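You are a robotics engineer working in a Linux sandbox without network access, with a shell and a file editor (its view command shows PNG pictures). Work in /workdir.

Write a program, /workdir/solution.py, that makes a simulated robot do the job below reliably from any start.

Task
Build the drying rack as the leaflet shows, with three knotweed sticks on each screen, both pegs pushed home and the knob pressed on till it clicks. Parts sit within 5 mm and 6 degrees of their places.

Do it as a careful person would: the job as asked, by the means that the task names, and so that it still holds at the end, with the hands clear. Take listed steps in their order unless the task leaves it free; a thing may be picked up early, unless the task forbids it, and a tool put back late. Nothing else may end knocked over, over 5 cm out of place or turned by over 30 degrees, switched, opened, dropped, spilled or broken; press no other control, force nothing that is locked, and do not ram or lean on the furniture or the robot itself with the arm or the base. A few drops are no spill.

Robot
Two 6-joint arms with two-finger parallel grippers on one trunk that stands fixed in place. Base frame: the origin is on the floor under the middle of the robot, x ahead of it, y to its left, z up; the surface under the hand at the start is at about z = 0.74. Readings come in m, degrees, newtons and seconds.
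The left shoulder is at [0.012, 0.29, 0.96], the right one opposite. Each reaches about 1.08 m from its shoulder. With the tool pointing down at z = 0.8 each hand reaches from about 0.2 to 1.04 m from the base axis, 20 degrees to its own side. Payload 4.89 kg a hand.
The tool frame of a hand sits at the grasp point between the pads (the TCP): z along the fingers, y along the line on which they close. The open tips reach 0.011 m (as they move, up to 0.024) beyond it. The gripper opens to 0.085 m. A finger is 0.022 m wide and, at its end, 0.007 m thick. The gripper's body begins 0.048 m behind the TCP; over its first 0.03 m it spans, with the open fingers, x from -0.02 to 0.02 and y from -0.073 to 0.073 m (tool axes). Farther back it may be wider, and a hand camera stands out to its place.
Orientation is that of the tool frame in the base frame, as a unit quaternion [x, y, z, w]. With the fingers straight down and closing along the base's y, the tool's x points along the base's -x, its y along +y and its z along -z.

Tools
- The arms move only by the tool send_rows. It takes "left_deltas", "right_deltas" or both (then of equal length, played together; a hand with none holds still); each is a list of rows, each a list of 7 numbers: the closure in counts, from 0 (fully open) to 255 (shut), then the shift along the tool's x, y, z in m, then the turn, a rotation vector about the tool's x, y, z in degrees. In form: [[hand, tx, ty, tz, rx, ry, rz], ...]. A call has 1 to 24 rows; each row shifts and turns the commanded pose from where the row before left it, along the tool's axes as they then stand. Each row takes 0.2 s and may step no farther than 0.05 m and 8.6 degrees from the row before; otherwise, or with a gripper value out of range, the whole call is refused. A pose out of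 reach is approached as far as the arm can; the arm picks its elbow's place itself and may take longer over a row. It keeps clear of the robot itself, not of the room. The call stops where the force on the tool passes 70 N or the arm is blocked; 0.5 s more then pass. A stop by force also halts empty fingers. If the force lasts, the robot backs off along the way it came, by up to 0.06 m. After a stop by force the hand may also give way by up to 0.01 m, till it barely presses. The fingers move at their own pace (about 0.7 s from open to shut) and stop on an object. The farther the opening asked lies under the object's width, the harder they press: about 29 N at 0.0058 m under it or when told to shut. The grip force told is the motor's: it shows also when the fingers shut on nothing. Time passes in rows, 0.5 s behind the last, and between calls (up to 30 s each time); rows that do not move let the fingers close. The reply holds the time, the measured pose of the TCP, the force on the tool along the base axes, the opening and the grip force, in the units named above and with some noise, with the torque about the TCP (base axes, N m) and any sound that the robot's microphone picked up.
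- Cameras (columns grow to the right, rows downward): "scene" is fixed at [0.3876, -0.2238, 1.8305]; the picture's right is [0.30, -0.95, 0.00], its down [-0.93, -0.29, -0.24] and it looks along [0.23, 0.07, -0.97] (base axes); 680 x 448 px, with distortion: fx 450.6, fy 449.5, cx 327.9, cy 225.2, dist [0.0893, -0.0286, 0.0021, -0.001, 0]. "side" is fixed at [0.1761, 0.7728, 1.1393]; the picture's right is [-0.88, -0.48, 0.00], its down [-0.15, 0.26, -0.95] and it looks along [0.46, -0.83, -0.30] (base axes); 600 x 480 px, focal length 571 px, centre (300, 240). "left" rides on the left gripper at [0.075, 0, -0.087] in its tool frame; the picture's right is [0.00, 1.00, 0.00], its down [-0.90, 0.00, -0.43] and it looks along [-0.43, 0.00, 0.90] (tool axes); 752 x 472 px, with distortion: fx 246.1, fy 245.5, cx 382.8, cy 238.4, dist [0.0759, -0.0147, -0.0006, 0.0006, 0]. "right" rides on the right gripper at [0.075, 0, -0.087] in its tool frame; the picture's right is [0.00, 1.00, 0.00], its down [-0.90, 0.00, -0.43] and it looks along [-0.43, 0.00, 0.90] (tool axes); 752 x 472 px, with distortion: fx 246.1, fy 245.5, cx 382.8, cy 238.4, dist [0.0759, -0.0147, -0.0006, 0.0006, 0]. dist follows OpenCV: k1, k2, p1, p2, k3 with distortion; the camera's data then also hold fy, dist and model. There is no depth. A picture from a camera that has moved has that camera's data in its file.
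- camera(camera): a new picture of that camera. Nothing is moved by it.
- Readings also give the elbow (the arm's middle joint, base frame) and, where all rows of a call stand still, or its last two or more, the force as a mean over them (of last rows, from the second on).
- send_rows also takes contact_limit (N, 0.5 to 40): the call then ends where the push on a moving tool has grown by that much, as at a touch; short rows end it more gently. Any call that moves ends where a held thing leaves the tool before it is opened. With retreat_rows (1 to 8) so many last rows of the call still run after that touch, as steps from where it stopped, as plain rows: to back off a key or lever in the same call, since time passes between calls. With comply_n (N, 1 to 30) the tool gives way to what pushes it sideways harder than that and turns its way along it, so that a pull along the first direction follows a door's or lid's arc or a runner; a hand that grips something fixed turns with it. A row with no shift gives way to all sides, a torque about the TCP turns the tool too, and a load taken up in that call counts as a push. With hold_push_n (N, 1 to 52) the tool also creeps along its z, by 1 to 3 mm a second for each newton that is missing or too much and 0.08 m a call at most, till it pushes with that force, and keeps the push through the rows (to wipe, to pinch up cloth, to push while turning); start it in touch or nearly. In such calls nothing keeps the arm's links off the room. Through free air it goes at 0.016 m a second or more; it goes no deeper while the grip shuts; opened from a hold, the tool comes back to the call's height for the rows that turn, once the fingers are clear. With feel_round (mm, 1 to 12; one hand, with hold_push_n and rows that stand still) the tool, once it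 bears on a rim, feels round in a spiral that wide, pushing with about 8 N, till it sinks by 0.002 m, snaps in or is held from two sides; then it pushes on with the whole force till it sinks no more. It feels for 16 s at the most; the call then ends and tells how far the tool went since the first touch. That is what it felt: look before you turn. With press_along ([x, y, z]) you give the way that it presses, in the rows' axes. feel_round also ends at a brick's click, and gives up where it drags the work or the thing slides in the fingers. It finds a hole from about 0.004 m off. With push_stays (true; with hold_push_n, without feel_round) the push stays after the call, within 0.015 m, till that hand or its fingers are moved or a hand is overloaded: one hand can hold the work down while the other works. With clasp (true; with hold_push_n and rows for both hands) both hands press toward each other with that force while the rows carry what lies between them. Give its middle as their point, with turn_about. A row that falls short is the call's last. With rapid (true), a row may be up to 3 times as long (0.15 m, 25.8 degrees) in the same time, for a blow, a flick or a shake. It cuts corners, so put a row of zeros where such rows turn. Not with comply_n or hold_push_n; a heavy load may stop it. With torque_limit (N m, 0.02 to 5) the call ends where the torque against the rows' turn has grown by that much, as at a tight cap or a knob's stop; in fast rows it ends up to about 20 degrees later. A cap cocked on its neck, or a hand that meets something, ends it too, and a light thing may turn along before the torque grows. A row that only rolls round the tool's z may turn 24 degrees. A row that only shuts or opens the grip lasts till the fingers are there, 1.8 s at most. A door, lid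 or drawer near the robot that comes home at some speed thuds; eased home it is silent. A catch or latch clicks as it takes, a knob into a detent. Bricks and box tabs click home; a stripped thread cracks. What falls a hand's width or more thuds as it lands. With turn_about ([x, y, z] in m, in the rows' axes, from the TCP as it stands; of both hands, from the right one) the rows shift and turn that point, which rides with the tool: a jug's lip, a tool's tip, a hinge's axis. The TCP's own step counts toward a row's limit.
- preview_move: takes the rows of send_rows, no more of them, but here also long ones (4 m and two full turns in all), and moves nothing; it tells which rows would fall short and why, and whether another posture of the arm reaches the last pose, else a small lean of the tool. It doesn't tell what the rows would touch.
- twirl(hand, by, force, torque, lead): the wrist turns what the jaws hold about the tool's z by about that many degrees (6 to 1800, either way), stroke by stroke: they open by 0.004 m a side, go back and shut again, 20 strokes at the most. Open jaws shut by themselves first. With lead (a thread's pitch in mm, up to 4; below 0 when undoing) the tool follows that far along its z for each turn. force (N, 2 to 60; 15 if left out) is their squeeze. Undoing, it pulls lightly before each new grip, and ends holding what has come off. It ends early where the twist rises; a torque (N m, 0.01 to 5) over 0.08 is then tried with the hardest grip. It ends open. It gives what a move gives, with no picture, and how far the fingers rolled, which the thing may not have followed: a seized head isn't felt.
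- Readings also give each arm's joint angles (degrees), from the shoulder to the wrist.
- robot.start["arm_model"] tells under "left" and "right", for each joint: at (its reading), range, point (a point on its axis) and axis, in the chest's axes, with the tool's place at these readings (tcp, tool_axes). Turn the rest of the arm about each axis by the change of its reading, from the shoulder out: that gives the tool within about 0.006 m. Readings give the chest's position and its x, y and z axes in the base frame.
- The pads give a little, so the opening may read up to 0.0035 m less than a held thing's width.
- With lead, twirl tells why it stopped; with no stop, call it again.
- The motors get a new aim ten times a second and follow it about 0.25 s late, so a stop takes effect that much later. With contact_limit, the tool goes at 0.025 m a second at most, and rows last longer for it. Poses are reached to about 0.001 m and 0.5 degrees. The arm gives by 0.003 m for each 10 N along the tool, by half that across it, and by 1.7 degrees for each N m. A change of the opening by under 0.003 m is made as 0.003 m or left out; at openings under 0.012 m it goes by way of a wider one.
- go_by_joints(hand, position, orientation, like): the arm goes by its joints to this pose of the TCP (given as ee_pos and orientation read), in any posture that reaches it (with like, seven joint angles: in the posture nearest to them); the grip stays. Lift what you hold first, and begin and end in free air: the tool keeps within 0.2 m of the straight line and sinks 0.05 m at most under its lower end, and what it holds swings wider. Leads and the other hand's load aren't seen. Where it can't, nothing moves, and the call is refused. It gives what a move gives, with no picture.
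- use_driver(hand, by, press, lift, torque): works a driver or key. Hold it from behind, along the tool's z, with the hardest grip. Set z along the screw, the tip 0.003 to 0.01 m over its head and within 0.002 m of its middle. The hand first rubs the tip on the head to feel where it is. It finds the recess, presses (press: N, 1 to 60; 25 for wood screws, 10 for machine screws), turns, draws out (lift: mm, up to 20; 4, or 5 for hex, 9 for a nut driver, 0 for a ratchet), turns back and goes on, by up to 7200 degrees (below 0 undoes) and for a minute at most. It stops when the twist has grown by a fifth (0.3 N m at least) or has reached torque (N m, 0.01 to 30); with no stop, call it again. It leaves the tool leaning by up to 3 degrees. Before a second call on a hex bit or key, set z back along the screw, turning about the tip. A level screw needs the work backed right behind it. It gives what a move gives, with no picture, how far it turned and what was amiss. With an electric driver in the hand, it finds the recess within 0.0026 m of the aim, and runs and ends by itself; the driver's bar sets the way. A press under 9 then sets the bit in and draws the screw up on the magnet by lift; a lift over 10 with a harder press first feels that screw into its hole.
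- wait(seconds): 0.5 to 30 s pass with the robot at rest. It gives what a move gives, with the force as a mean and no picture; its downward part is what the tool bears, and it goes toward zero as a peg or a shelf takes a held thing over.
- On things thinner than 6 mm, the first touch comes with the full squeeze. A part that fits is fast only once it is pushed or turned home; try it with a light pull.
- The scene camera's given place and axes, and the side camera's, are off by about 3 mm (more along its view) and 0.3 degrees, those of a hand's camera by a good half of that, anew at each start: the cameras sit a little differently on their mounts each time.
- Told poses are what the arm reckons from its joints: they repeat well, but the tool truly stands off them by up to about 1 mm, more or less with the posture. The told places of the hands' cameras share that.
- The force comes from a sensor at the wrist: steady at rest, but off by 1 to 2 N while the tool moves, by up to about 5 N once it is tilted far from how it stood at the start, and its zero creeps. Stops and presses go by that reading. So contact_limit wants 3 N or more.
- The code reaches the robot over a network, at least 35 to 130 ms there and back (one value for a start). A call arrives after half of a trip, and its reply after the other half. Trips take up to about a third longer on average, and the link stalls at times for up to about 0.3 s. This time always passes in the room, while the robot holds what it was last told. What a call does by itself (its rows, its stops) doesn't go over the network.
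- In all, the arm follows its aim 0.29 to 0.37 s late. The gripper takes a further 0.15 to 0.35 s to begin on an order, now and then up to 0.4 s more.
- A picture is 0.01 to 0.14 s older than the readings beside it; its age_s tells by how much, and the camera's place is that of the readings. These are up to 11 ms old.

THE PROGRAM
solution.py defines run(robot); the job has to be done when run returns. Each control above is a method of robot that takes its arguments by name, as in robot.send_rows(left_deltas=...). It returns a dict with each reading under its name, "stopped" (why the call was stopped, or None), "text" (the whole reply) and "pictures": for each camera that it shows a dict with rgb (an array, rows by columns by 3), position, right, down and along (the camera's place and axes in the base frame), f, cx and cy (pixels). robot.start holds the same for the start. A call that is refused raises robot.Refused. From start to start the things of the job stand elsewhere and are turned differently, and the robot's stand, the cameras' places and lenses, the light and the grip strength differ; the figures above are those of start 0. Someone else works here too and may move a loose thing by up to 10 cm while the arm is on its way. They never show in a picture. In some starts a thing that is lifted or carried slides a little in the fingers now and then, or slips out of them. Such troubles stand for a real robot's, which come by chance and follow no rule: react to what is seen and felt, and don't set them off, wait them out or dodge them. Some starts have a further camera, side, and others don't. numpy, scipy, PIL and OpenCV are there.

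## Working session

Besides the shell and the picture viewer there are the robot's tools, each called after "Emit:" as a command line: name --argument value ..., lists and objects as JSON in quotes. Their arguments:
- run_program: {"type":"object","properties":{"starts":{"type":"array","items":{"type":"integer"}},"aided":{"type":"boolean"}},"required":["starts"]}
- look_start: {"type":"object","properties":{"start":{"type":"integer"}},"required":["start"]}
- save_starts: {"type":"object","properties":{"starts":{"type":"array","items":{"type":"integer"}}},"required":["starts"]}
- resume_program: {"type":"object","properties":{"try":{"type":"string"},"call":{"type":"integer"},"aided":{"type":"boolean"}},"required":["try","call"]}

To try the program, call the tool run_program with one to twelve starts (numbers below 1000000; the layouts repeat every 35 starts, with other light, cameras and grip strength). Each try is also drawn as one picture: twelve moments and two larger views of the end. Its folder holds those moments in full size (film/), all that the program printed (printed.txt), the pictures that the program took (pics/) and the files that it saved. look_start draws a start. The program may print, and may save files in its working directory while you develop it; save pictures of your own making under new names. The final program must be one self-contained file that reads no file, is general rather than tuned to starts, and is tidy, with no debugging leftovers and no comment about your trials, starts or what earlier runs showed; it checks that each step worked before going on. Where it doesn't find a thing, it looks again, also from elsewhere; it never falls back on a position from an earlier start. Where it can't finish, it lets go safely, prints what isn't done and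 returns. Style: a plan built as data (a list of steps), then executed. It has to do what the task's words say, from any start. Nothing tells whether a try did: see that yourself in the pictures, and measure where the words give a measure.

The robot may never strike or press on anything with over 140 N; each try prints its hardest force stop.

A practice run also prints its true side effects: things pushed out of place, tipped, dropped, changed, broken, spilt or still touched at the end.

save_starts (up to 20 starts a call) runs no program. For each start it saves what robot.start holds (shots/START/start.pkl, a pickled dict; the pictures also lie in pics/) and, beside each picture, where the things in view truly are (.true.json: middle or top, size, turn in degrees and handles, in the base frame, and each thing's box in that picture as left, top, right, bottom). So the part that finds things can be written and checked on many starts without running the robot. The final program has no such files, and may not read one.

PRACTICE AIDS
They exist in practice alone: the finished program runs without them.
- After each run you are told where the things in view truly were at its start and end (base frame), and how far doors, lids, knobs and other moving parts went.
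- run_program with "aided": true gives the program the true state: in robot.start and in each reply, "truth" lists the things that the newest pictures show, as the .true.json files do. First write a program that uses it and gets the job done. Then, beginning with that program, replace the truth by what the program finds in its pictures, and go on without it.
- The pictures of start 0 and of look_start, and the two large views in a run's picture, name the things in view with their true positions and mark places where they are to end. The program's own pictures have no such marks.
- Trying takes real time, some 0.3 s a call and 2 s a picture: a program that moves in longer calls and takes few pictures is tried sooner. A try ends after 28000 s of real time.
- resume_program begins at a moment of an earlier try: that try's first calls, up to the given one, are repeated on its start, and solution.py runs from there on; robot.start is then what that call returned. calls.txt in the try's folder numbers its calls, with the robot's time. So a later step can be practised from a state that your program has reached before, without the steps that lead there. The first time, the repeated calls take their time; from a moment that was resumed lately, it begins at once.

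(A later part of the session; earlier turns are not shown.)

```bash
cd /workdir; cat src/c_vis.py src/d_find.py
```

```text
# ---------------------------------------------------------------------------
# Pictures, and fitting a shape's edges to them
# ---------------------------------------------------------------------------

def saturation(rgb):
    return (rgb.max(-1) - rgb.min(-1)) / (rgb.max(-1) + 20)


def brightness(rgb):
    return np.log(rgb.mean(-1) + 40)


def darkness(rgb):
    return -brightness(rgb)


@dataclass(frozen=True)
class Tint:
    """A colour as log(red / green) and log(green / blue), with the range of its brightness."""
    warm: float
    yellow: float
    level: tuple = (30, 300)
    slack: float = 0.09

    def __call__(self, rgb):
        r, g, b = np.moveaxis(np.log(rgb + 4), -1, 0)
        size = np.hypot(self.warm, self.yellow)
        along = ((r - g) * self.warm + (g - b) * self.yellow) / size ** 2
        across = ((r - g) * self.yellow - (g - b) * self.warm) / size
        top = rgb.max(-1)
        lit = np.clip(np.minimum(top / self.level[0], self.level[1] / (top + 1)), 0, 1) ** 3
        return lit * np.clip((along - 0.25) / 0.45, 0, 1) * np.exp(-0.5 * (across / self.slack) ** 4)


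class View:
    """One picture with its camera. `blockers` are the (shape, pose) pairs of the robot in it."""

    def __init__(self, picture):
        axes = np.array([picture["right"], picture["down"], picture["along"]]).T
        self.T = pose(picture["position"], Rotation.from_matrix(axes).as_matrix())
        self.focal = np.array([picture["f"], picture.get("fy", picture["f"])], float)
        self.centre = np.array([picture["cx"], picture["cy"]], float) - 0.5
        self.lens = np.array(picture.get("dist", np.zeros(5)), float)
        self.blockers = []
        rgb = np.asarray(picture["rgb"], np.float32)[..., :3]
        self.size = np.array(rgb.shape[1::-1])
        coarse = cv2.resize(rgb, None, fx=0.2, fy=0.2, interpolation=cv2.INTER_AREA).reshape(-1, 3)
        greys = coarse[(coarse.min(1) > 0.72 * coarse.max(1)) & (coarse.max(1) > 70) & (coarse.max(1) < 250)]
        white = np.median(greys if len(greys) > 50 else coarse, axis=0)
        self.rgb = rgb * (150 / np.maximum(white, 1)).astype(np.float32)

    @property
    def eye(self):
        return self.T[:3, 3]

    def project(self, points):
        """Pixels of the points; those behind the camera or far aside land outside the picture."""
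        q = (points - self.eye) @ self.T[:3, :3]
        depth = np.maximum(q[..., 2], 1e-6)
        x, y = np.clip(q[..., 0] / depth, -4, 4), np.clip(q[..., 1] / depth, -4, 4)
        r = np.minimum(x * x + y * y, 3.2)
        k1, k2, p1, p2, k3 = self.lens
        scale = 1 + r * (k1 + r * (k2 + r * k3))
        bent = np.stack([x * scale + 2 * p1 * x * y + p2 * (r + 2 * x * x),
                         y * scale + 2 * p2 * x * y + p1 * (r + 2 * y * y)], -1)
        return bent * self.focal + self.centre

    def lift(self, pixels):
        """Points one metre deep on the sight lines through the pixels."""
        flat = cv2.undistortPoints(((pixels - self.centre) / self.focal).reshape(-1, 1, 2), np.eye(3), self.lens)
        return apply(self.T, np.c_[flat.reshape(-1, 2), np.ones(len(pixels))])

    def shows(self, pixels, border=3):
        return ((pixels >= border) & (pixels <= self.size - 1 - border)).all(-1)

    def sample(self, pixels, image=None):
        pixels = pixels.astype(np.float32)
        return cv2.remap(self.rgb if image is None else image, pixels[..., 0], pixels[..., 1],
                         cv2.INTER_LINEAR, borderMode=cv2.BORDER_REPLICATE)

    def reach(self, points, placed):
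        """Share of the way to each point at which the sight line first meets a placed shape."""
        nearest = np.full(len(points), np.inf)
        for shape, T in placed:
            rays = (points - self.eye) @ T[:3, :3]
            nearest = np.minimum(nearest, shape.cast(apply(inv(T), self.eye), rays))
        return nearest

    def open_mask(self, placed):
        """An image that is 1 where neither the robot nor a placed shape is in the way."""
        small = self.size // 6
        pixels = (np.stack(np.meshgrid(*map(np.arange, small)), -1) + 0.5) * self.size / small
        free = np.isinf(self.reach(self.lift(pixels.reshape(-1, 2)), [*self.blockers, *placed]))
        return cv2.resize(free.reshape(small[::-1]).astype(np.float32), tuple(self.size)) ** 4

    def patches(self, shape, T, others):
        """The colours where the placed shape should show, and those of the free ground around it."""
        pixels = self.project(apply(T, shape.skeleton))
        pixels = pixels[self.shows(pixels)]
        if len(pixels) < 8:
            return np.zeros((0, 3)), np.zeros((0, 3))
        rim = 0.012 * self.focal[0] / np.linalg.norm(apply(T, shape.middle) - self.eye)
        grid = np.stack(np.meshgrid(*np.linspace(pixels.min(0) - rim, pixels.max(0) + rim, 40).T), -1).reshape(-1, 2)
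        grid = grid[self.shows(grid)]
        far, colours = self.lift(grid), self.sample(grid[None])[0]
        own = self.reach(far, [(shape, T)])
        rest = self.reach(far, [*((s, U) for s, U in others if not s.plain), *self.blockers])
        return colours[own < rest], colours[np.isinf(own) & np.isinf(rest)]


class Outline:
    """The edges of a placed shape that one view can show, with the picture's response across them."""

    STEP = 0.5

    def __init__(self, shape, T, view, others, reach_px, cue):
        self.view = view
        sight = unit(apply(inv(T), view.eye) - shape.points)
        facing = np.einsum("nij,nj->ni", shape.faces, sight)
        rim = (facing.max(1) > 0) & (facing.min(1) <= 0)
        keep = rim | (shape.creased & (facing.min(1) > 0.12))
        keep &= np.abs((sight * shape.tangents).sum(1)) < 0.96
        keep &= view.shows(view.project(apply(T, shape.points)), 5)
        keep = np.flatnonzero(keep)
        keep = keep[view.reach(apply(T, shape.points[keep]), [(shape, T)]) > 0.997]
        keep = keep[::1 + len(keep) // 500]
        outward = unit(np.cross(sight[keep], shape.tangents[keep]))
        outward *= np.sign((outward * shape.faces[keep].sum(1)).sum(1))[:, None]
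        points, outward = apply(T, shape.points[keep]), outward @ T[:3, :3].T
        pixel = np.linalg.norm(points - view.eye, axis=1, keepdims=True) / view.focal[0]
        others = [*((s, U) for s, U in others if not s.plain), *view.blockers]
        beside = [view.reach(points + k * pixel * outward, others) for k in (2.5, -1.5)]
        seen = np.minimum(*beside) > 1 - 2 / view.focal[0]
        own = view.reach(points + 2.5 * pixel * outward, [(shape, T)])
        self.bare = (rim[keep] & np.isinf(own) & np.isinf(beside[0]))[seen]
        self.local, points, outward = shape.points[keep][seen], points[seen], outward[seen]
        self.pixels = view.project(points)
        along = unit(view.project(points + 1e-4 * shape.tangents[keep][seen] @ T[:3, :3].T) - self.pixels)
        self.normals = along[:, ::-1] * [1, -1]
        self.normals *= np.sign(((view.project(points + 1e-4 * outward) - self.pixels) * self.normals).sum(1))[:, None]
        self.offsets = np.arange(-np.ceil(reach_px), np.ceil(reach_px) + 0.1, self.STEP)
        if len(points):
            self.slope, self.response = self._respond(along, cue)

    def _respond(self, along, cue):
        """Edges against the bare background count only where the cue falls from inside to outside."""
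        padded = np.arange(-4, len(self.offsets) + 4) * self.STEP + self.offsets[0]
        line = self.pixels[:, None] + padded[None, :, None] * self.normals[:, None]
        colour = np.mean([self.view.sample(line + k * along[:, None]) for k in (-1.2, 0, 1.2)], axis=0)
        inner, outer = colour[:, :-8], colour[:, 8:]
        slope = np.linalg.norm(colour[:, 6:-2] - colour[:, 2:-6], axis=2)
        level = 0.5 * (inner.mean(2) + outer.mean(2)) + 40
        gate = np.where(self.bare[:, None], np.clip(0.1 + (cue(inner) - cue(outer)) / 0.15, 0.1, 1.0), 0.6)
        return slope, gate * np.tanh(slope / level / 0.3)

    def moved(self, T):
        """How far each edge point has gone across its edge at pose T, in pixels."""
        return ((self.view.project(apply(T, self.local)) - self.pixels) * self.normals).sum(1)

    def jacobian(self, frame, inside):
        """The same for small twists of a frame that carries the shape at `inside`."""
        here = self.moved(frame @ inside)
        return np.stack([(self.moved(nudged(frame, 1e-5 * axis) @ inside) - here) / 1e-5 for axis in np.eye(6)], 1)

    def matches(self, expected, width):
        """The offset and strength of the likeliest picture edge near each expected offset."""
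        s = self.slope
        peak = np.zeros(s.shape, bool)
        peak[:, 1:-1] = (s[:, 1:-1] >= s[:, :-2]) & (s[:, 1:-1] > s[:, 2:])
        nearness = np.exp(-0.5 * ((self.offsets - expected[:, None]) / width) ** 2)
        best = np.clip(np.argmax(self.response * peak * nearness, 1), 1, s.shape[1] - 2)
        row = np.arange(len(s))
        a, b, c = s[row, best - 1], s[row, best], s[row, best + 1]
        refined = np.clip(0.5 * (a - c) / np.minimum(a - 2 * b + c, -1e-6), -0.5, 0.5)
        return self.offsets[best] + refined * self.STEP, self.response[row, best] * peak[row, best]


@dataclass
class Fit:
    """A fitted pose. `edges` is the mean strength of the picture's edges on its outline."""
    T: np.ndarray
    edges: float = 0.0
    count: int = 0
    colour: float = 0.0


def fit(members, views, others, doubt, frame=None, cue=saturation):
    """Moves (shape, pose) pairs as one body onto the edges in the views; gives the first one's pose.

    `doubt` is how far they may be off, in millimetres and degrees along the axes of `frame`.
    Without a frame these are the robot's axes, through the first shape's middle.
    """
    sigma = np.array(doubt, float) * np.repeat([MM, np.radians(1)], 3)
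    first = pose(apply(members[0][1], members[0][0].middle)) if frame is None else frame
    carried = [(shape, inv(first) @ T) for shape, T in members]

    def outlines(frame, reach_px):
        placed = [(shape, frame @ inside) for shape, inside in carried]
        found = [(Outline(shape, T, view, [*others, *placed[:k], *placed[k + 1:]], reach_px(view), cue), carried[k][1])
                 for k, (shape, T) in enumerate(placed) for view in views]
        return [(outline, inside) for outline, inside in found if len(outline.local)]

    def search_px(view):
        travel = 2.5 * (sigma[:3].max() + sigma[3:].max() * members[0][0].radius)
        return np.clip(travel * view.focal[0] / max(np.linalg.norm(first[:3, 3] - view.eye), 0.08), 4, 60)

    frame = nudged(first, coarse_twist(outlines(first, search_px), first, sigma))
    for widths in ((2.5, 2.0, 1.5), (1.2, 1.0, 0.8, 0.8)):
        seen = outlines(frame, lambda view: 2.5 * widths[0])
        if sum(len(o.local) for o, _ in seen) < 8:
            return Fit(members[0][1])
        J = np.vstack([o.jacobian(frame, inside) for o, inside in seen])
        for width in widths:
            now = [o.moved(frame @ inside) for o, inside in seen]
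            found, strength = np.hstack([o.matches(n, width) for (o, _), n in zip(seen, now)])
            error = found - np.hstack(now)
            weight = strength * np.clip(1 - (error / (2 * width)) ** 2, 0, 1) ** 2
            information = J.T @ (J * weight[:, None]) + np.diag(sigma ** -2)
            pull = J.T @ (weight * error) - twist_between(first, frame) / sigma ** 2
            frame = nudged(frame, np.linalg.solve(information, pull))
    return Fit(frame @ carried[0][1], float(np.mean(strength * np.exp(-0.5 * (error / 1.2) ** 2))), len(weight))


def coarse_twist(outlines, frame, sigma):
    """The best of many twists within the doubt, judged by the edge responses."""
    noise = np.random.default_rng(0).standard_normal((1500, 6)).clip(-2.5, 2.5)
    noise[0] = 0
    some = slice(None, None, 1 + sum(len(o.local) for o, _ in outlines) // 400)
    tables = [(o.response[some], o.jacobian(frame, inside)[some], o.offsets) for o, inside in outlines]
    best = np.zeros(6)
    for scale, blur in ((1.0, 3.0), (0.4, 2.0), (0.15, 1.0)) if tables else ():
        twists = best + noise * sigma * scale
        score, count = 0, 0
        for response, J, offsets in tables:
            smooth = cv2.GaussianBlur(response, (0, 1), blur)
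            column = ((J @ twists.T - offsets[0]) / Outline.STEP + 0.5).clip(0, len(offsets) - 1).astype(int)
            score, count = score + np.take_along_axis(smooth, column, 1).sum(0), count + len(J)
        best = twists[np.argmax(score / count - 0.002 * ((twists / sigma) ** 2).sum(1))]
    return best


def calibrated_mount(views):
    """Where a hand's camera really sits, from views in which that hand is wide open."""
    seen = [copy.copy(view) for view in views]
    for view in seen:
        view.T, view.blockers = CAMERA_MOUNT, []
    pads = fit([(OPEN_PADS, np.eye(4))], seen, [], (1.5, 1.5, 1.5, 0.01, 0.01, 0.01), cue=darkness)
    return inv(pads.T) @ CAMERA_MOUNT


# ---------------------------------------------------------------------------
# Finding things: colour maps seen from above propose poses, the edge fit tests them
# ---------------------------------------------------------------------------

CELL = 0.002
WORK_AREA = np.array([[0.20, -0.76], [1.10, 0.62]])


def lying(shape, rotation=np.eye(4), on=(TABLE_Z + MAT_Z) / 2):
    """The pose in which a turned shape rests on a level, with its middle over the origin."""
    points = apply(rotation, np.vstack(shape.corners))
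    middle = (points.min(0) + points.max(0)) / 2
    return pose((-middle[0], -middle[1], on - points[:, 2].min())) @ rotation


@dataclass(frozen=True)
class Rest:
    """A way to lie. The template matches `poses[0]` over `turns`; all poses are then tried there.

    `levels` are the millimetres by which it rests lower or higher than these poses: on the table or on a mat.
    """
    poses: tuple
    turns: tuple = tuple(range(0, 180, 6))
    doubt: tuple = (3, 3, 4, 3, 3, 4)
    slices: tuple = ()
    levels: tuple = (-4.5, 4.5)
    odds: float = 1.0


@dataclass(frozen=True, eq=False)
class Kind:
    """Things without a tint are pale and told apart by `bearing`: the way in which they lie from the base."""
    name: str
    shape: Shape
    tint: Tint | None
    rests: tuple
    count: int = 1
    bearing: float | None = None

    @property
    def cue(self):
        return saturation if self.tint else brightness


def turned(T, count):
    return tuple(turn(Z, 360 * k / count) @ T for k in range(count))


DARK_WOOD = Tint(0.30, 0.20, (30, 140))
PALE_WOOD = Tint(0.16, 0.25, (100, 300))
SQUARE = tuple(range(-16, 17, 2))
ALL_ROUND = tuple(range(0, 360, 12))
FLAT = (4, 4, 0.3, 0.1, 0.1, 2)

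side_kind = Kind("side", SIDE, Tint(0.39, 0.42), (
    Rest(turned(pose((0, 0, MAT_Z + 0.026)), 2), doubt=(5, 5, 1, 0.7, 0.7, 4),
         slices=(0.785, 0.85, 0.91, 0.94), levels=(0,)),), 2)
base_kind = Kind("base", BASE, DARK_WOOD, (Rest((lying(BASE, on=TABLE_Z),), doubt=(3, 3, 1, 0.5, 0.5, 4), levels=(0,)),))
rail_kind = Kind("rail", RAIL, DARK_WOOD, (Rest((lying(RAIL),)),))
screen_kind = Kind("screen", SCREEN, PALE_WOOD, (Rest(turned(lying(SCREEN) @ shift(y=-9), 4), tuple(range(0, 90, 5))),), 3)
stick_kind = Kind("stick", STICK, Tint(-0.10, 0.49), (Rest((lying(STICK),)),), 9)
knob_kind = Kind("knob", KNOB, Tint(0.9, 0.05, slack=0.2), (
    Rest(turned(shift(x=-6) @ lying(KNOB, turn(Y, 96)), 8), (0,), (2.5, 2.5, 3, 2, 2, 12)),
    Rest((pose((0, 0, MAT_Z + 0.012)),), (0,), (3, 3, 1, 1, 1, 1), levels=(0,))))
holder_kind = Kind("knob holder", KNOB_HOLDER, PALE_WOOD, (
    Rest((lying(KNOB_HOLDER, on=MAT_Z),), tuple(range(0, 90, 10)), (2, 2, 0.5, 0.5, 0.5, 6), levels=(0,)),))
peg_kind = Kind("peg", PEG, Tint(0.15, 0.45, (70, 300)), (
    Rest((lying(PEG),), ALL_ROUND, (2, 2, 4, 4, 4, 8)),
    Rest(tuple(lying(PEG, turn(X, roll)) for roll in (90, -90, 180)), ALL_ROUND, (2, 2, 4, 4, 4, 8), odds=0.8)), 2)
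leaflet_kind = Kind("leaflet", LEAFLET, None, (Rest((pose((0, 0, TABLE_Z)),), SQUARE, (3, 14, 1, 0.3, 1, 2)),), bearing=0)
mat_kinds = [Kind("mat", shape, None, (Rest((lying(shape, on=TABLE_Z),), SQUARE, FLAT),), bearing=bearing)
             for shape, bearing in zip(MATS, (100, -100))]


def footprint(points_by_piece, size):
    mask = np.zeros((2 * size + 1,) * 2, np.uint8)
    for points in points_by_piece:
        cells = np.round(16 * (points[:, 1::-1] / CELL + size)).astype(np.int32)
        cv2.fillConvexPoly(mask, cv2.convexHull(cells), 255, cv2.LINE_8, 4)
    return mask > 0


def grown(mask, cells):
    disc = cv2.getStructuringElement(cv2.MORPH_ELLIPSE, (2 * cells + 1,) * 2)
    return cv2.dilate(mask.astype(np.uint8), disc) > 0


def templates(kind, rest, heading_degrees):
    """(height, kernel) pairs that weigh a thing's inside against a band around it."""
    pieces = [apply(turn(Z, heading_degrees) @ rest.poses[0], p) for p in kind.shape.corners]
    every = np.vstack(pieces)
    low, high = every[:, 2].min(), every[:, 2].max()
    size = int(np.abs(every[:, :2]).max() / CELL) + 10
    whole = footprint(pieces, size)
    if rest.slices:
        cuts = [(z, footprint([p for p in pieces if p[:, 2].min() <= z <= p[:, 2].max()], size)) for z in rest.slices]
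        bands = [(z, cut, grown(whole, 4) & ~cut) for z, cut in cuts]
    elif kind.tint:
        blur = int(0.3 * (high - low) / CELL)
        bands = [(0.3 * low + 0.7 * high, whole, grown(whole, blur + 4) & ~grown(whole, blur))]
    else:
        grounded = grown(footprint([every[every[:, 2] < MAT_Z + MM]], size), 6)
        bands = [(MAT_Z - 0.004, whole & grown(~whole, 3) & grounded, grown(whole, 3) & ~whole & grounded)]
    return [(z, (inside / inside.sum() - 0.85 * outside / outside.sum()).astype(np.float32) / len(bands))
            for z, inside, outside in bands]


class Finder:
    """Looks for things in a set of views, within an area; `tall` things hide what is behind them."""

    def __init__(self, views, tall=(), area=WORK_AREA):
        self.views, self.corner = views, area[0]
        self.masks = [view.open_mask(tall) for view in views]
        self.cells = np.stack(np.meshgrid(*(np.arange(*limits, CELL) for limits in area.T), indexing="ij"), -1)

    def layer(self, tint, z):
        """How well the views agree on the tint (or, without one, on pale borders) at height z."""
        points = np.dstack([self.cells, np.full(self.cells.shape[:2], z)])
        total, weights = 0, 0.02
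        for view, mask in zip(self.views, self.masks):
            pixels = view.project(points)
            weight = view.shows(pixels) * view.sample(pixels, mask) * unit(view.eye - points)[..., 2] ** 2
            colours = view.sample(pixels)
            if tint:
                value = tint(colours)
            else:
                level = brightness(colours)
                value = np.tanh((level - cv2.GaussianBlur(level, (0, 0), 3)) / 0.03) * (saturation(colours) < 0.15)
            total, weights = total + weight * value, weights + weight
        return (total / weights).astype(np.float32)

    def proposals(self, kind, rest, known):
        """Poses about the origin at which the rest's template matches, best first."""
        taken = np.zeros(self.cells.shape[:2], np.uint8)
        for shape, T in known if kind.tint else ():
            if not shape.plain:
                cells = (apply(T, np.vstack(shape.corners))[:, :2] - self.corner) / CELL
                cv2.fillConvexPoly(taken, cv2.convexHull(cells[:, ::-1].round().astype(np.int32)), 1)
        layer = lru_cache(maxsize=None)(lambda z: self.layer(kind.tint, z) * (1 - taken))
        scores = np.array([sum(cv2.filter2D(layer(round(z, 3)), -1, kernel, borderType=cv2.BORDER_CONSTANT)
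                               for z, kernel in templates(kind, rest, angle)) for angle in rest.turns])
        best, angles = scores.max(0), scores.argmax(0)
        for T in (T for shape, T in known if shape is BASE and kind.bearing is not None):
            best *= unit(self.cells - T[:2, 3]) @ turn(Z, kind.bearing)[:2, 0] > 0.6
        for _ in range(kind.count + 5):
            cell = np.unravel_index(best.argmax(), best.shape)
            if best[cell] < 0.12:
                return
            T = pose((*self.cells[cell], 0)) @ turn(Z, rest.turns[angles[cell]])
            yield best[cell], T, rest
            best[np.abs(self.cells - self.cells[cell]).max(-1) < 0.012] = 0
            best[kind.shape.box_distance(apply(inv(T @ rest.poses[0]), np.dstack(
                [self.cells, np.full(best.shape, apply(rest.poses[0], kind.shape.middle)[2])]))) < 0] = 0

    def find(self, kind, known, count):
        """Up to `count` well-supported fits that clash neither with `known` nor with each other."""
        proposals = sorted((p for rest in kind.rests for p in self.proposals(kind, rest, known)), key=lambda p: -p[0])
        found = []
        tested = []  # dev
        for score, T, rest in proposals:
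            if len(found) >= count and score < 0.75 * min(s for s, _ in found):
                break
            views = self.clearest(kind.shape, T @ rest.poses[0])
            best = max((judge(kind, T @ lie, views, known, rest.doubt) for lie in rest.poses), key=merit)
            best.colour *= rest.odds
            tested.append((round(float(score), 2), round(best.edges, 2), round(best.colour, 2), best.T[:3, 3].round(3)))  # dev
            if believed(best):
                found.append((score, settled(kind, best, views, known) if kind.tint else best))
        self.tested = tested  # dev
        kept = []
        for _, best in sorted(found, key=lambda f: -merit(f[1])):
            placed = [*known, *((kind.shape, k.T) for k in kept)]
            if kind.shape.plain or all(shape.plain or gap(kind.shape, best.T, shape, T) > -3 * MM for shape, T in placed):
                kept.append(best)
        return kept[:count]

    def clearest(self, shape, T):
        """The three views that show most of a placed shape, and from nearest."""
        points = apply(T, shape.skeleton[::1 + len(shape.skeleton) // 40])
        scores = []
        for view, mask in zip(self.views, self.masks):
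            pixels = view.project(points)
            seen = view.shows(pixels) * view.sample(pixels[None], mask)[0]
            scores.append(seen.mean() / np.linalg.norm(points.mean(0) - view.eye))
        return [self.views[k] for k in np.argsort(scores)[::-1][:3]]


def judge(kind, start, views, others, doubt, frame=None):
    """Fits a thing's edges, and measures how well its colour stands out there."""
    result = fit([(kind.shape, start)], views, others, doubt, frame, kind.cue)
    own, around = (np.vstack(c) for c in zip(*(view.patches(kind.shape, result.T, others) for view in views)))
    if len(own) and kind.tint:
        result.colour = float(kind.tint(own).mean() - kind.tint(around).sum() / (len(around) + 1))
    elif len(own):
        result.colour = float(np.mean(saturation(own) < 0.15))
    return result


def settled(kind, free, views, others):
    """The same thing at rest on a level, unless the freely fitted pose suits the pictures clearly better."""
    up, middle = free.T[2, :3], apply(free.T, kind.shape.middle)
    rest, lie = max(((rest, lie) for rest in kind.rests for lie in rest.poses), key=lambda pair: pair[1][2, :3] @ up)
    upright = Rotation.align_vectors([Z], [free.T[:3, :3] @ lie[2, :3]])[0].as_matrix() @ free.T[:3, :3]
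    sight, results = middle - views[0].eye, []
    for level in rest.levels:
        moved = middle + sight * (apply(lie, kind.shape.middle)[2] + level * MM - middle[2]) / min(sight[2], -0.02)
        start = pose(moved - upright @ kind.shape.middle, upright)
        results.append(fit([(kind.shape, start)], views, others, (1.5, 1.5, 0.3, 0.3, 0.3, 1.5), cue=kind.cue))
    best = max(results, key=lambda result: result.edges)
    return Fit(best.T, best.edges, best.count, free.colour) if best.edges > free.edges - 0.05 else free


def merit(result):
    return result.edges * result.colour


def believed(result):
    return result.edges > 0.27 and merit(result) > 0.17
```

```bash
cd /workdir; cat src/e_arm.py src/f_plan.py src/g_world.py
```

```text
# ---------------------------------------------------------------------------
# An arm: kinematics, moves, grip and camera
# ---------------------------------------------------------------------------

class Setback(Exception):
    """An attempt went wrong in a way that a new attempt may put right."""


class Chain:
    """The joints of one arm, from the robot's own model of it. Angles here are in radians."""

    def __init__(self, start, name, tool):
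        model = start["arm_model"][name]
        chest = pose(start["chest position"], np.array(start["chest axes"]).T)
        self.used = [k for k, axis in enumerate(model["axis"]) if np.any(axis)]
        self.points = apply(chest, np.array(model["point"])[self.used])
        self.axes = unit(np.array(model["axis"])[self.used] @ chest[:3, :3].T)
        self.home = np.radians(model["at"])[self.used]
        self.limits = np.radians(np.array(model["range"])[self.used] + [6, -6])
        self.tool = tool

    def forward(self, q):
        """The tool's pose, and a point and the direction of each joint's axis."""
        T, points, axes = np.eye(4), [], []
        for point, axis, angle in zip(self.points, self.axes, q - self.home):
            points.append(apply(T, point))
            axes.append(T[:3, :3] @ axis)
            R = cv2.Rodrigues(axis * angle)[0]
            T = T @ pose(point - R @ point, R)
        return T @ self.tool, np.array(points), np.array(axes)

    def solve(self, goal):
        """Joint angles for a tool pose in the arm's usual posture; None if there are none."""
        q = self.home.copy()
        swing = heading(goal[:3, 3] - self.points[0]) - heading(self.tool[:3, 3] - self.points[0])
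        q[0] += np.radians(swing) * self.axes[0, 2]
        T, _, axes = self.forward(q)
        q[-1] += rotvec(goal @ inv(T)) @ axes[-1]
        for _ in range(15):
            T, points, axes = self.forward(q)
            error = np.r_[goal[:3, 3] - T[:3, 3], rotvec(goal @ inv(T))]
            if np.abs(error).max() < 1e-4:
                q[-1] = (q[-1] + np.pi) % (2 * np.pi) - np.pi
                within = ((q > self.limits[:, 0]) & (q < self.limits[:, 1])).all()
                return q if within and abs(axes[3] @ axes[5]) < 0.94 else None
            J = np.vstack([np.cross(axes, T[:3, 3] - points).T, axes.T])
            step = np.linalg.solve(J.T @ J + 1e-5 * np.eye(6), J.T @ error)
            q += step * min(1, 0.5 / np.abs(step).max())
        return None

    def bones(self, q):
        """Centres of balls, 0.05 m in radius, that cover the forearm and the wrist."""
        T, points, axes = self.forward(q)
        wrist = points[-1] - 0.1 * T[:3, 2]
        corners = [points[2], points[3], points[4], wrist, (wrist + points[-1]) / 2]
        return np.vstack([np.linspace(a, b, int(np.linalg.norm(b - a) / 0.03) + 2) for a, b in zip(corners, corners[1:])])


EFFORT = np.array([0.04, 0.02, 0.02, 0.01, 0.01, 0.03])


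class Arm:
    """`aim` is the pose that the arm is taken to be told; the readings scatter about it and keep it true."""

    def __init__(self, robot, name):
        self.robot, self.name = robot, name
        self.reply = robot.start
        self.chain = Chain(robot.start, name, self.T)
        self.aim = self.T
        self.asked = FULL_OPENING
        self.mount = None
        self.load = None
        self.in_hand = np.eye(4)

    def reading(self, what):
        return np.array(self.reply[f"{self.name}_{what}"], float)

    @property
    def T(self):
        return pose(self.reading("ee_pos"), Rotation.from_quat(self.reading("orientation")).as_matrix())

    @property
    def joints(self):
        return np.radians(self.reading("joint angles"))[self.chain.used]

    @property
    def opening(self):
        return float(self.reading("grip_width")) / MM

    @property
    def shapes(self):
        return hand_shapes(round(self.opening))

    def holds(self, width):
        return abs(self.opening - width) < 3.5

    def effort(self, *postures):
        """Roughly the seconds that it takes to go through the postures."""
        return sum(np.degrees(np.abs(b - a)) @ EFFORT for a, b in zip((self.joints, *postures), postures))

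    def send(self, twists, **options):
        """Sends rows; tells why they were cut short, or None."""
        closure = int(round(np.clip(255 * (1 - self.asked / FULL_OPENING), 0, 255)))
        rows = [[closure, *map(float, t[:3]), *map(float, np.degrees(t[3:]))] for t in twists]
        goal = reduce(nudged, twists, self.aim)
        self.reply = self.robot.send_rows(**{f"{self.name}_deltas": rows}, **options)
        log_move(self, rows, options, goal)  # dev
        distance, angle = apart(goal, self.T)
        self.aim = between(goal, self.T, 0.35 if distance < 1.5 and angle < 0.7 else 1)
        return self.reply["stopped"]

    def move(self, *poses, stride=40, **options):
        """Straight moves through the poses."""
        stops = swept(self.aim, *poses, stride=stride)[1:]
        for first in range(0, len(stops), 24):
            chunk = [self.aim, *stops[first:first + 24]]
            stopped = self.send([twist_between(a, b) for a, b in zip(chunk, chunk[1:])], **options)
            if stopped:
                return stopped
        return None

    def grip(self, opening):
        if opening != self.asked:
            self.asked = opening
            self.send([np.zeros(6)])

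    def look(self):
        """A new picture from this hand, placed by the tool's pose and the camera's true mount."""
        view = View(self.robot.camera(camera=self.name)["pictures"][self.name])
        log_view(self, view)  # dev
        view.T = self.T @ (CAMERA_MOUNT if self.mount is None else self.mount)
        view.blockers = [(shape, self.T) for shape in self.shapes]
        return view


# ---------------------------------------------------------------------------
# The plan: how each kind of part is held, and the steps of the leaflet
# ---------------------------------------------------------------------------

SAME = (np.eye(4),)
EITHER_WAY = (np.eye(4), HALF_TURN)


@dataclass(frozen=True, eq=False)
class Handling:
    """Lengths in millimetres. All lists have their likeliest entry first.

    width, openings, release: the opening while it is held, before it is taken, and to let go of it
    grasps: (rank, pose of the tool in the part's frame); a lower rank is better
    spins:  turns that leave the part looking the same, to choose from when taking it
    play:   how far it may stand off its place in the rack, along and about its own axes
    """
    width: float
    openings: tuple
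    release: float
    grasps: tuple
    spins: tuple
    play: tuple


def grasp(tips, camera_heading, lean, width):
    """The fingertips at a point, from above; the hand leans towards its camera by `lean`."""
    return shift(*tips) @ turn(Z, camera_heading) @ turn(Y, lean) @ turn(X, 180) @ shift(z=-tip_depth(width))


def corner(lean):
    """How far a leaning pad's corner hangs below the middle of its tip."""
    return 11 * abs(np.sin(np.radians(lean)))


HANDLING = {
    side_kind: Handling(
        10, (32, 22), 24,
        tuple((abs(lean), grasp((0, 0, 145 + corner(lean)), end, lean, 10))
              for lean in (0, 12, -12, 24, -24) for end in (90, -90)),
        SAME, (0.5, 0.5, 0.3, 0.15, 0.4, 0.3)),
    screen_kind: Handling(
        16, (32, 22), 25,
        tuple(enumerate(grasp((0, -63 - 11 * np.cos(np.radians(lean)), 3 + corner(lean)), end, lean, 15)
                        for end, lean in ((90, -30), (90, -18), (-90, 15), (90, -4), (-90, 3), (-90, 30)))),
        SAME, (1, 1, 0.3, 0.2, 0.2, 0.6)),
    stick_kind: Handling(
        16, (30, 24, 20), 20,
        tuple(enumerate(grasp((along, 0, -depth - 0.3 * corner(lean)), 0, lean, 16) for depth in (4, 2.5) for along, lean in (
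            (15, 0), (2, 0), (36, 0), (-20, 0), (12, -12), (0, 15), (12, -25), (0, 28)))),
        tuple(turn(X, roll) @ end for roll in (0, 8, -8) for end in EITHER_WAY), (2, 0.7, 0.5, 0.1, 0.5, 0.5)),
    rail_kind: Handling(
        44, (60, 52), 54,
        tuple(enumerate(grasp((along, 0, 2.5 + corner(lean)), 0, lean, 44) for lean in (0, 15, -15) for along in (0, 25, -25))),
        EITHER_WAY, (1.5, 0.8, 0.3, 0.2, 0.2, 0.5)),
    peg_kind: Handling(
        13, (28, 20), 21,
        tuple(enumerate(grasp((along, 0, -1.7 + corner(lean)), end, lean, 13) for end, lean in (
            (180, 10), (180, 0), (180, -12), (180, 25), (0, 0), (0, 15), (0, -15), (180, -25), (0, 28), (0, -28))
            for along in (-8, -3))),
        SAME, (1, 0.5, 0.3, 1, 1, 2)),
    knob_kind: Handling(
        27.6, (44, 35), 38,
        tuple(enumerate(shift(z=18) @ grasp((0, 0, 0), 0, lean, 27.6) @ shift(z=6)
                        for lean in (15, 0, -15, -82, 48, -68, -96, 60, -52, 36, -38))),
        tuple(turn(Z, angle) for angle in (180, 0, 168, 192, 90, -90, 45, -45, 135, -135)), (0.5, 0.5, 1, 1, 1, 0.1)),
}


@dataclass(frozen=True, eq=False)
class Step:
    """An action on the part `name`, whose `place` is given in the rack's frame; the `hosts` take that part.

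    way_in:  offsets from its seat through which the part comes; it is looked at in the first two
    seats:   offsets from its place at which it may be let go, best first
    way_out: how far the hand then backs off, in millimetres
    """
    action: str
    name: str
    kind: Kind
    place: np.ndarray
    hosts: tuple = ()
    way_in: tuple = ()
    seats: tuple = SAME
    way_out: float = 45

    def __str__(self):
        return f"{self.action} the {self.name}"


STICK_SEATS = tuple(shift(0, aside, drop) @ turn(X, roll) @ end for drop, aside, roll in (
    (1.5, 0, 0), (3.5, 0, 0), (3, 0, 12), (3, 0, -12), (5, 0, 0), (5, 0, 13), (5, 0, -13), (5.5, 3, 0), (5.5, -3, 0),
    (8, 3, 0), (8, -3, 0), (8, 0, 14), (8, 0, -14)) for end in EITHER_WAY)
KNOB_SEATS = tuple(turn(Z, side * angle) for angle in (90, 65, 115, 40, 140, 15, 165) for side in (1, -1))
PEG_LEFT_OUT = 12


def leaflet_steps():
    """The rack's frame: origin on top of the base, x along it, front towards -y."""
    ends = {"first": np.eye(4), "second": HALF_TURN}
    sides = tuple(f"{end} side" for end in ends)
    steps = [Step("fit", f"{end} side", side_kind, T @ shift(-SLOT_X), ("base",), (shift(z=55), shift(z=30)))
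             for end, T in ends.items()]
    for level, height in zip(("bottom", "middle", "top"), RUNNER_TOPS):
        screen = Step("fit", f"{level} screen", screen_kind, shift(0, 0.6, height), sides,
                      (shift(0, -140, 8), shift(0, -118, 6), shift(0, -3, 4)), (shift(z=0.5),))
        steps.append(screen)
        for notch, y in (("front", -NOTCH_PITCH), ("middle", 0), ("back", NOTCH_PITCH)):
            steps.append(Step("fit", f"{notch} stick of the {screen.name}", stick_kind, screen.place @ shift(0, y, 12),
                              (screen.name,), (shift(z=155 - height), shift(z=20)), STICK_SEATS, max(45, 135 - height)))
    steps.append(Step("fit", "rail", rail_kind, shift(z=SIDE_HEIGHT), sides, (shift(z=60), shift(z=36)), EITHER_WAY))
    for end, T in ends.items():
        peg = f"{end} peg", peg_kind, T @ shift(-SLOT_X - 5, 0, SIDE_HEIGHT + 15.9), (f"{end} side",)
        steps += [Step("fit", *peg, (shift(-33, 0, 12), shift(x=-19)), (shift(-PEG_LEFT_OUT, 0, 0.9),)), Step("push home", *peg)]
    knob = "knob", knob_kind, shift(z=SIDE_HEIGHT + 12), ("rail",)
    return steps + [Step("fit", *knob, (shift(z=35), shift(z=15)), KNOB_SEATS), Step("press on", *knob)]


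PLAN = leaflet_steps()


# ---------------------------------------------------------------------------
# What is known of the table, and where the arms may go in it
# ---------------------------------------------------------------------------

ROOM_WANTED = (1.4, 0.3, -1.0)


@dataclass(eq=False)
class Thing:
    """A thing on the table. Once it is part of the rack it has the name and the place of its step."""
    kind: Kind
    T: np.ndarray
    name: str = ""
    place: np.ndarray | None = None
    spoilt: Counter = field(default_factory=Counter)

    @property
    def placed(self):
        return self.kind.shape, self.T


class World:
    def __init__(self):
        self.things = []
        self.fixtures = [(TABLE, pose((0, 0, TABLE_Z)))]

    def placed(self, *without):
        return [thing.placed for thing in self.things if thing not in without] + self.fixtures

    def loose(self, kind):
        return [thing for thing in self.things if thing.kind is kind and not thing.name]

    def built(self):
        return {thing.name: thing for thing in self.things if thing.name}

    def target(self, step):
        """Where a step's part is to end, as its hosts stand now; without hosts its place is in the robot's frame."""
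        hosts = [self.built()[name] for name in step.hosts]
        poses = [host.T @ inv(host.place) @ step.place for host in hosts] or [step.place]
        return between(poses[0], poses[-1], 0.5)


def clearance(shapes, T, obstacles, enough):
    return min((gap(shape, T, other, U, enough) for shape in shapes for other, U in obstacles), default=enough)


def arm_clearance(arm, q, obstacles):
    bones = arm.chain.bones(q)
    least = 1.0
    for shape, T in obstacles:
        if apply(T, shape.middle)[2] + shape.radius > bones[:, 2].min() - 0.08:
            least = min(least, shape.distances(apply(inv(T), bones)).min() - 0.05)
    return least


def room(arm, poses, opening, obstacles):
    """How freely the hand passes through the poses, in millimetres; bulkier links need more room than the tips."""
    tips, body = hand_shapes(round(opening))
    least = (max(ROOM_WANTED) + 0.1) * MM
    for T in poses:
        q = arm.chain.solve(T)
        if q is None or least < min(ROOM_WANTED) * MM:
            return -np.inf
        least = min(least, clearance([tips], T, obstacles, least), clearance([body], T, obstacles, least + 3 * MM) - 3 * MM,
                    arm_clearance(arm, q, obstacles) - 3 * MM)
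    return least / MM


def detours(start, goal):
    """Lists of poses to go by: none, then ever higher ones, then ones nearer the robot."""
    yield []
    top = max(start[2, 3], goal[2, 3])
    rng = np.random.default_rng(0)
    tries = [(rise, np.zeros(3)) for rise in (0, 0.03, 0.06, 0.1, 0.15, 0.2)]
    tries += [(rng.uniform(0, 0.2), rng.uniform((-0.25, -0.15, 0), (0.02, 0.15, 0.15))) for _ in range(60)]
    for rise, aside in tries:
        up, over = (pose((0, 0, top + rise - T[2, 3])) @ T for T in (start, goal))
        if not aside.any():
            yield from ([up], [over], [up, over])
        else:
            yield [up, pose(aside) @ between(up, over, 0.5), over]
            yield [pose(aside) @ start, pose(aside) @ goal]


def route(arm, goal, obstacles):
    """Poses that take the hand and its load to the goal through free air, by way of the joints."""
    bodies = [(shape, np.eye(4)) for shape in arm.shapes] + ([(arm.load.kind.shape, arm.in_hand)] if arm.load else [])

    def free(q, enough):
        T = arm.chain.forward(q)[0]
        return min(arm_clearance(arm, q, obstacles) + 0.01,
                   *(clearance([shape], T @ inside, obstacles, enough) for shape, inside in bodies))

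    first, last = arm.chain.solve(arm.T), arm.chain.solve(goal)
    if last is None:
        raise Setback("a pose is out of reach")
    first = arm.joints if first is None else first
    ends = [(T[:3, 3], free(q, 0.025) - MM) for T, q in ((arm.T, first), (goal, last))]
    for margin in (0.025, 0.012):
        for stops in detours(arm.T, goal):
            corners = [first, *map(arm.chain.solve, stops), last]
            if any(q is None for q in corners):
                continue
            path = []
            for a, b in zip(corners, corners[1:]):
                distance, angle = apart(arm.chain.forward(a)[0], arm.chain.forward(b)[0])
                count = int(max(distance / 20, angle / 3.5, np.degrees(np.abs(b - a).max()) / 3.5)) + 1
                path += list(np.linspace(a, b, 2 * (count // 2) + 3)[1:])
            poses = [arm.chain.forward(q)[0] for q in path]
            needs = [min(margin, *(spare + 0.15 * np.linalg.norm(T[:3, 3] - end) for end, spare in ends)) for T in poses]
            order = sorted(range(len(path)), key=lambda k: k % 4)
            if all(free(path[k], needs[k] + MM) >= needs[k] for k in order):
                return [*poses[1:-1:2], goal]
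    raise Setback("no free way was found")
```

```bash
cd /workdir; cat src/h_choose.py src/i_job.py work/new/i_look.py
```

```text
# ---------------------------------------------------------------------------
# Choosing a part, a hand and a grasp
# ---------------------------------------------------------------------------

HOVER = 50


@dataclass
class Choice:
    """One way to do a step: which part, hand, grasp and spin (by number), opening and seat."""
    thing: Thing
    arm: Arm
    grasp: int
    spin: int
    opening: float
    seat: np.ndarray

    @property
    def hold(self):
        return HANDLING[self.thing.kind].grasps[self.grasp][1]

    @property
    def taking(self):
        return self.thing.T @ HANDLING[self.thing.kind].spins[self.spin] @ self.hold


def way(world, step, seat, in_hand):
    """The tool's poses on a part's way in, down to its seat."""
    target = world.target(step)
    return [target @ offset @ seat @ inv(in_hand) for offset in (*step.way_in, np.eye(4))]


def seat_room(world, step, arm, seat, in_hand, things):
    poses = way(world, step, seat, in_hand)
    poses = [*swept(*poses, stride=25)[::-1], *swept(poses[-1], poses[-1] @ shift(z=-step.way_out), stride=25)]
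    return room(arm, poses, HANDLING[step.kind].release, world.placed(*things))


def pick_room(world, thing, arm, T, opening):
    obstacles = world.placed(thing)
    if thing.kind is stick_kind and abs(thing.T[2, 3] - MAT_Z - 8 * MM) < 2.5 * MM:
        obstacles.append((CLEATS, thing.T))
    return room(arm, [*swept(T, T @ shift(z=-HOVER), stride=17), shift(z=HOVER) @ T], opening, obstacles)


def choose(world, arms, step, things, rooms=ROOM_WANTED):
    """The handiest of the best grasps that have room both where a part lies and where it is to go; or None."""
    handling, target = HANDLING[step.kind], world.target(step)
    holds = [hold for _, hold in handling.grasps]
    alone = things if len(things) == 1 else ()

    @lru_cache(maxsize=None)
    def setting(arm, g, s):
        return seat_room(world, step, arm, step.seats[s], inv(holds[g]), alone)

    @lru_cache(maxsize=None)
    def taking(thing, arm, g, p, opening):
        return pick_room(world, thing, arm, thing.T @ handling.spins[p] @ holds[g], opening)

    @lru_cache(maxsize=None)
    def options(rank):
        found = []
        for g, arm in itertools.product((g for g, entry in enumerate(handling.grasps) if entry[0] == rank), arms):
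            picks = [(thing, p, arm.chain.solve(thing.T @ spin @ holds[g]))
                     for thing in things for p, spin in enumerate(handling.spins) if thing.spoilt[arm, g, p] < 2]
            picks = [pick for pick in picks if pick[2] is not None]
            for s, seat in enumerate(step.seats if picks else ()):
                last = arm.chain.solve(target @ seat @ holds[g])
                found += [(arm.effort(first, last) + 3 * (s // 2) + p // 2, thing, arm, g, p, s)
                          for thing, p, first in picks if last is not None]
        return sorted(found, key=lambda option: option[0])

    ranks = sorted({rank for rank, _ in handling.grasps})
    for rank, wanted in sorted(itertools.product(ranks, rooms), key=lambda pair: pair[1] < 0):
        for _, thing, arm, g, p, s in options(rank):
            for opening in handling.openings:
                if taking(thing, arm, g, p, opening) >= wanted and setting(arm, g, s) >= wanted:
                    note("choice", arm.name, "wanted", wanted, "grasp", g, "spin", p, "opening", opening, "seat", s)  # dev
                    return Choice(thing, arm, g, p, opening, step.seats[s])
    return None


def choose_approach(world, arms, poses, opening, things):
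    """The first of the tool poses that an empty hand can come to along its fingers, and the handiest arm for it."""
    for wanted, T in itertools.product(ROOM_WANTED, poses):
        path = swept(T, T @ shift(z=-HOVER), stride=17)
        able = [arm for arm in arms if room(arm, path, opening, world.placed(*things)) >= wanted]
        if able:
            return min(able, key=lambda arm: arm.effort(arm.chain.solve(T))), T
    raise Setback("no hand can get there")


DOWN = turn(Y, 180)
PARKING = {"left": pose((0.36, 0.62, 1.10)) @ DOWN, "right": pose((0.36, -0.70, 1.10)) @ DOWN}
SURVEYED = (side_kind, leaflet_kind, *mat_kinds, base_kind, rail_kind, screen_kind, stick_kind, knob_kind, holder_kind, peg_kind)
class Job:
    def __init__(self, robot):
        self.arms = [Arm(robot, name) for name in ("left", "right")]
        self.world = World()
        self.surveys = 0
def run(robot): pass


# ---------------------------------------------------------------------------
# Getting about and looking
# ---------------------------------------------------------------------------

DOWN = turn(Y, 180)
PARKING = {"left": pose((0.36, 0.62, 1.10)) @ DOWN, "right": pose((0.36, -0.70, 1.10)) @ DOWN}
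STATIONS = {"left": ((0.44, 0.32), (0.74, 0.32), (0.70, 0.03)),
            "right": ((0.42, -0.60), (0.74, -0.58), (0.76, -0.26), (0.44, -0.18))}
STATION_CHANGES = (((0, 0, 0), 0), ((0.07, 0.08, 0.03), 60), ((-0.05, -0.07, -0.02), -60))
UNSEEN = (TABLE, pose((0, 0, 1.0)))
SURVEYED = (side_kind, base_kind, leaflet_kind, *mat_kinds, rail_kind, screen_kind, stick_kind, knob_kind, holder_kind, peg_kind)
NEEDED = (base_kind, leaflet_kind, *HANDLING)


class Scout:
    """Moves the arms through free air and keeps the picture of the world up to date."""

    def __init__(self, robot):
        self.arms = [Arm(robot, name) for name in ("left", "right")]
        self.world = World()
        self.surveys = 0
        self.stale = True

    def travel(self, arm, goal):
        for other in self.arms:
            if other is not arm:
                self.park(other)
        self.go(arm, goal)

    def park(self, arm):
        if apart(arm.T, PARKING[arm.name])[0] > 20:
            self.go(arm, PARKING[arm.name])

    def go(self, arm, goal):
        obstacles = self.world.placed(arm.load) + ([] if self.surveys else [UNSEEN])
        stopped = arm.move(*route(arm, goal, obstacles), stride=45)
        if stopped:
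            self.stale = True
            raise Setback(f"stopped on the way ({stopped})")

    def lose(self, thing):
        self.world.things.remove(thing)
        self.stale = True

    def missing(self, kinds):
        return [kind for kind in kinds if self.world.count(kind) < kind.count]

    def survey(self):
        """Looks over the whole table, each time from other places, and brings the world up to date."""
        offset, swing = STATION_CHANGES[self.surveys % len(STATION_CHANGES)]
        views = []
        for arm in (arm for arm in self.arms if not arm.load):
            own = []
            for x, y in STATIONS[arm.name]:
                station = pose(np.add((x, y, 1.08), offset)) @ turn(Z, swing) @ DOWN
                if not self.surveys or room(arm, [station], FULL_OPENING, self.world.placed()) > 0:
                    self.travel(arm, station)
                    arm.grip(FULL_OPENING)
                    own.append(arm.look())
            if arm.mount is None:
                arm.mount = calibrated_mount(own)
                for view in own:
                    view.T = view.T @ inv(CAMERA_MOUNT) @ arm.mount
            views += own
        self.surveys += 1
        self.stale = False
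        self.review(views)
        self.discover(views)

    def review(self, views):
        """Forgets the loose things, and an empty base, that are no longer where they were."""
        world, finder = self.world, Finder(views, self.world.tall())
        for thing in list(world.things):
            if thing.kind in (base_kind, *HANDLING) and thing not in (arm.load for arm in self.arms):
                if not thing.name or len(world.built()) == 1:
                    result = self.refit(thing, finder.clearest(*thing.placed), (1.5, 1.5, 1, 1, 1, 1.5))
                    if result.count > 30 and not believed(result):
                        world.things.remove(thing)

    def discover(self, views):
        world, finder = self.world, Finder(views, self.world.tall())
        for kind in self.missing(SURVEYED):
            for found in finder.find(kind, world.placed(), kind.count - world.count(kind)):
                note("found", kind.name, brief(found))  # dev
                world.add(kind, found.T, first=self.surveys == 1)
            if kind is side_kind:
                finder = Finder(views, world.tall())

    def refit(self, thing, views, doubt, frame=None):
        others = self.world.placed(thing, *(arm.load for arm in self.arms))
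        result = judge(thing.kind, thing.T, views, others, doubt, frame)
        note("refit", thing.name or thing.kind.name, brief(result, thing.T))  # dev
        return result

    def sight_loose(self, thing, view):
        """Refits a part that is about to be taken."""
        result = self.refit(thing, [view], (2.5, 2.5, 2, 1.5, 1.5, 3))
        if not believed(result):
            self.lose(thing)
            raise Setback(f"the {thing.kind.name} is not where it was")
        thing.T = settled(thing.kind, result, [view], self.world.placed(thing)).T
        note("settled", brief(Fit(thing.T), result.T))  # dev

    def sight_rack(self, view, hosts, *ignored):
        """Refits the rack as a whole, standing level on the table, then the parts that are to take the next one."""
        built = self.world.built()
        self.world.move_rack(level(built["base"].T))
        frame = [thing for thing in built.values() if thing.kind in (base_kind, side_kind, rail_kind)]
        others = self.world.placed(*frame, *ignored)
        result = fit([thing.placed for thing in frame], [view], others, (2, 2, 0.4, 0.1, 0.1, 1))
        note("rack", brief(result, frame[0].T))  # dev
        if result.count < 50:
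            return
        if result.edges < 0.25:
            self.stale = True
            raise Setback("the rack is not where it was")
        self.world.move_rack(result.T)
        for host in (built[name] for name in hosts if name != "base"):
            result = self.refit(host, [view], HANDLING[host.kind].play, host.T)
            if believed(result):
                host.T = result.T

    def sight_load(self, arm, view):
        """Finds how the part sits in the fingers: it can only slide and swing between the pads."""
        thing = arm.load
        thing.T = arm.T @ arm.in_hand
        pads = arm.T @ shift(z=tip_depth(arm.opening) - 8)
        firm, slid = (self.refit(thing, [view], (loose, 0.3, loose, 0.3, loose, 0.3), pads) for loose in (1.2, 5))
        result = slid if slid.edges > firm.edges + 0.03 else firm
        if believed(result):
            thing.T, arm.in_hand = result.T, inv(arm.T) @ result.T
        view.blockers.append(thing.placed)
```

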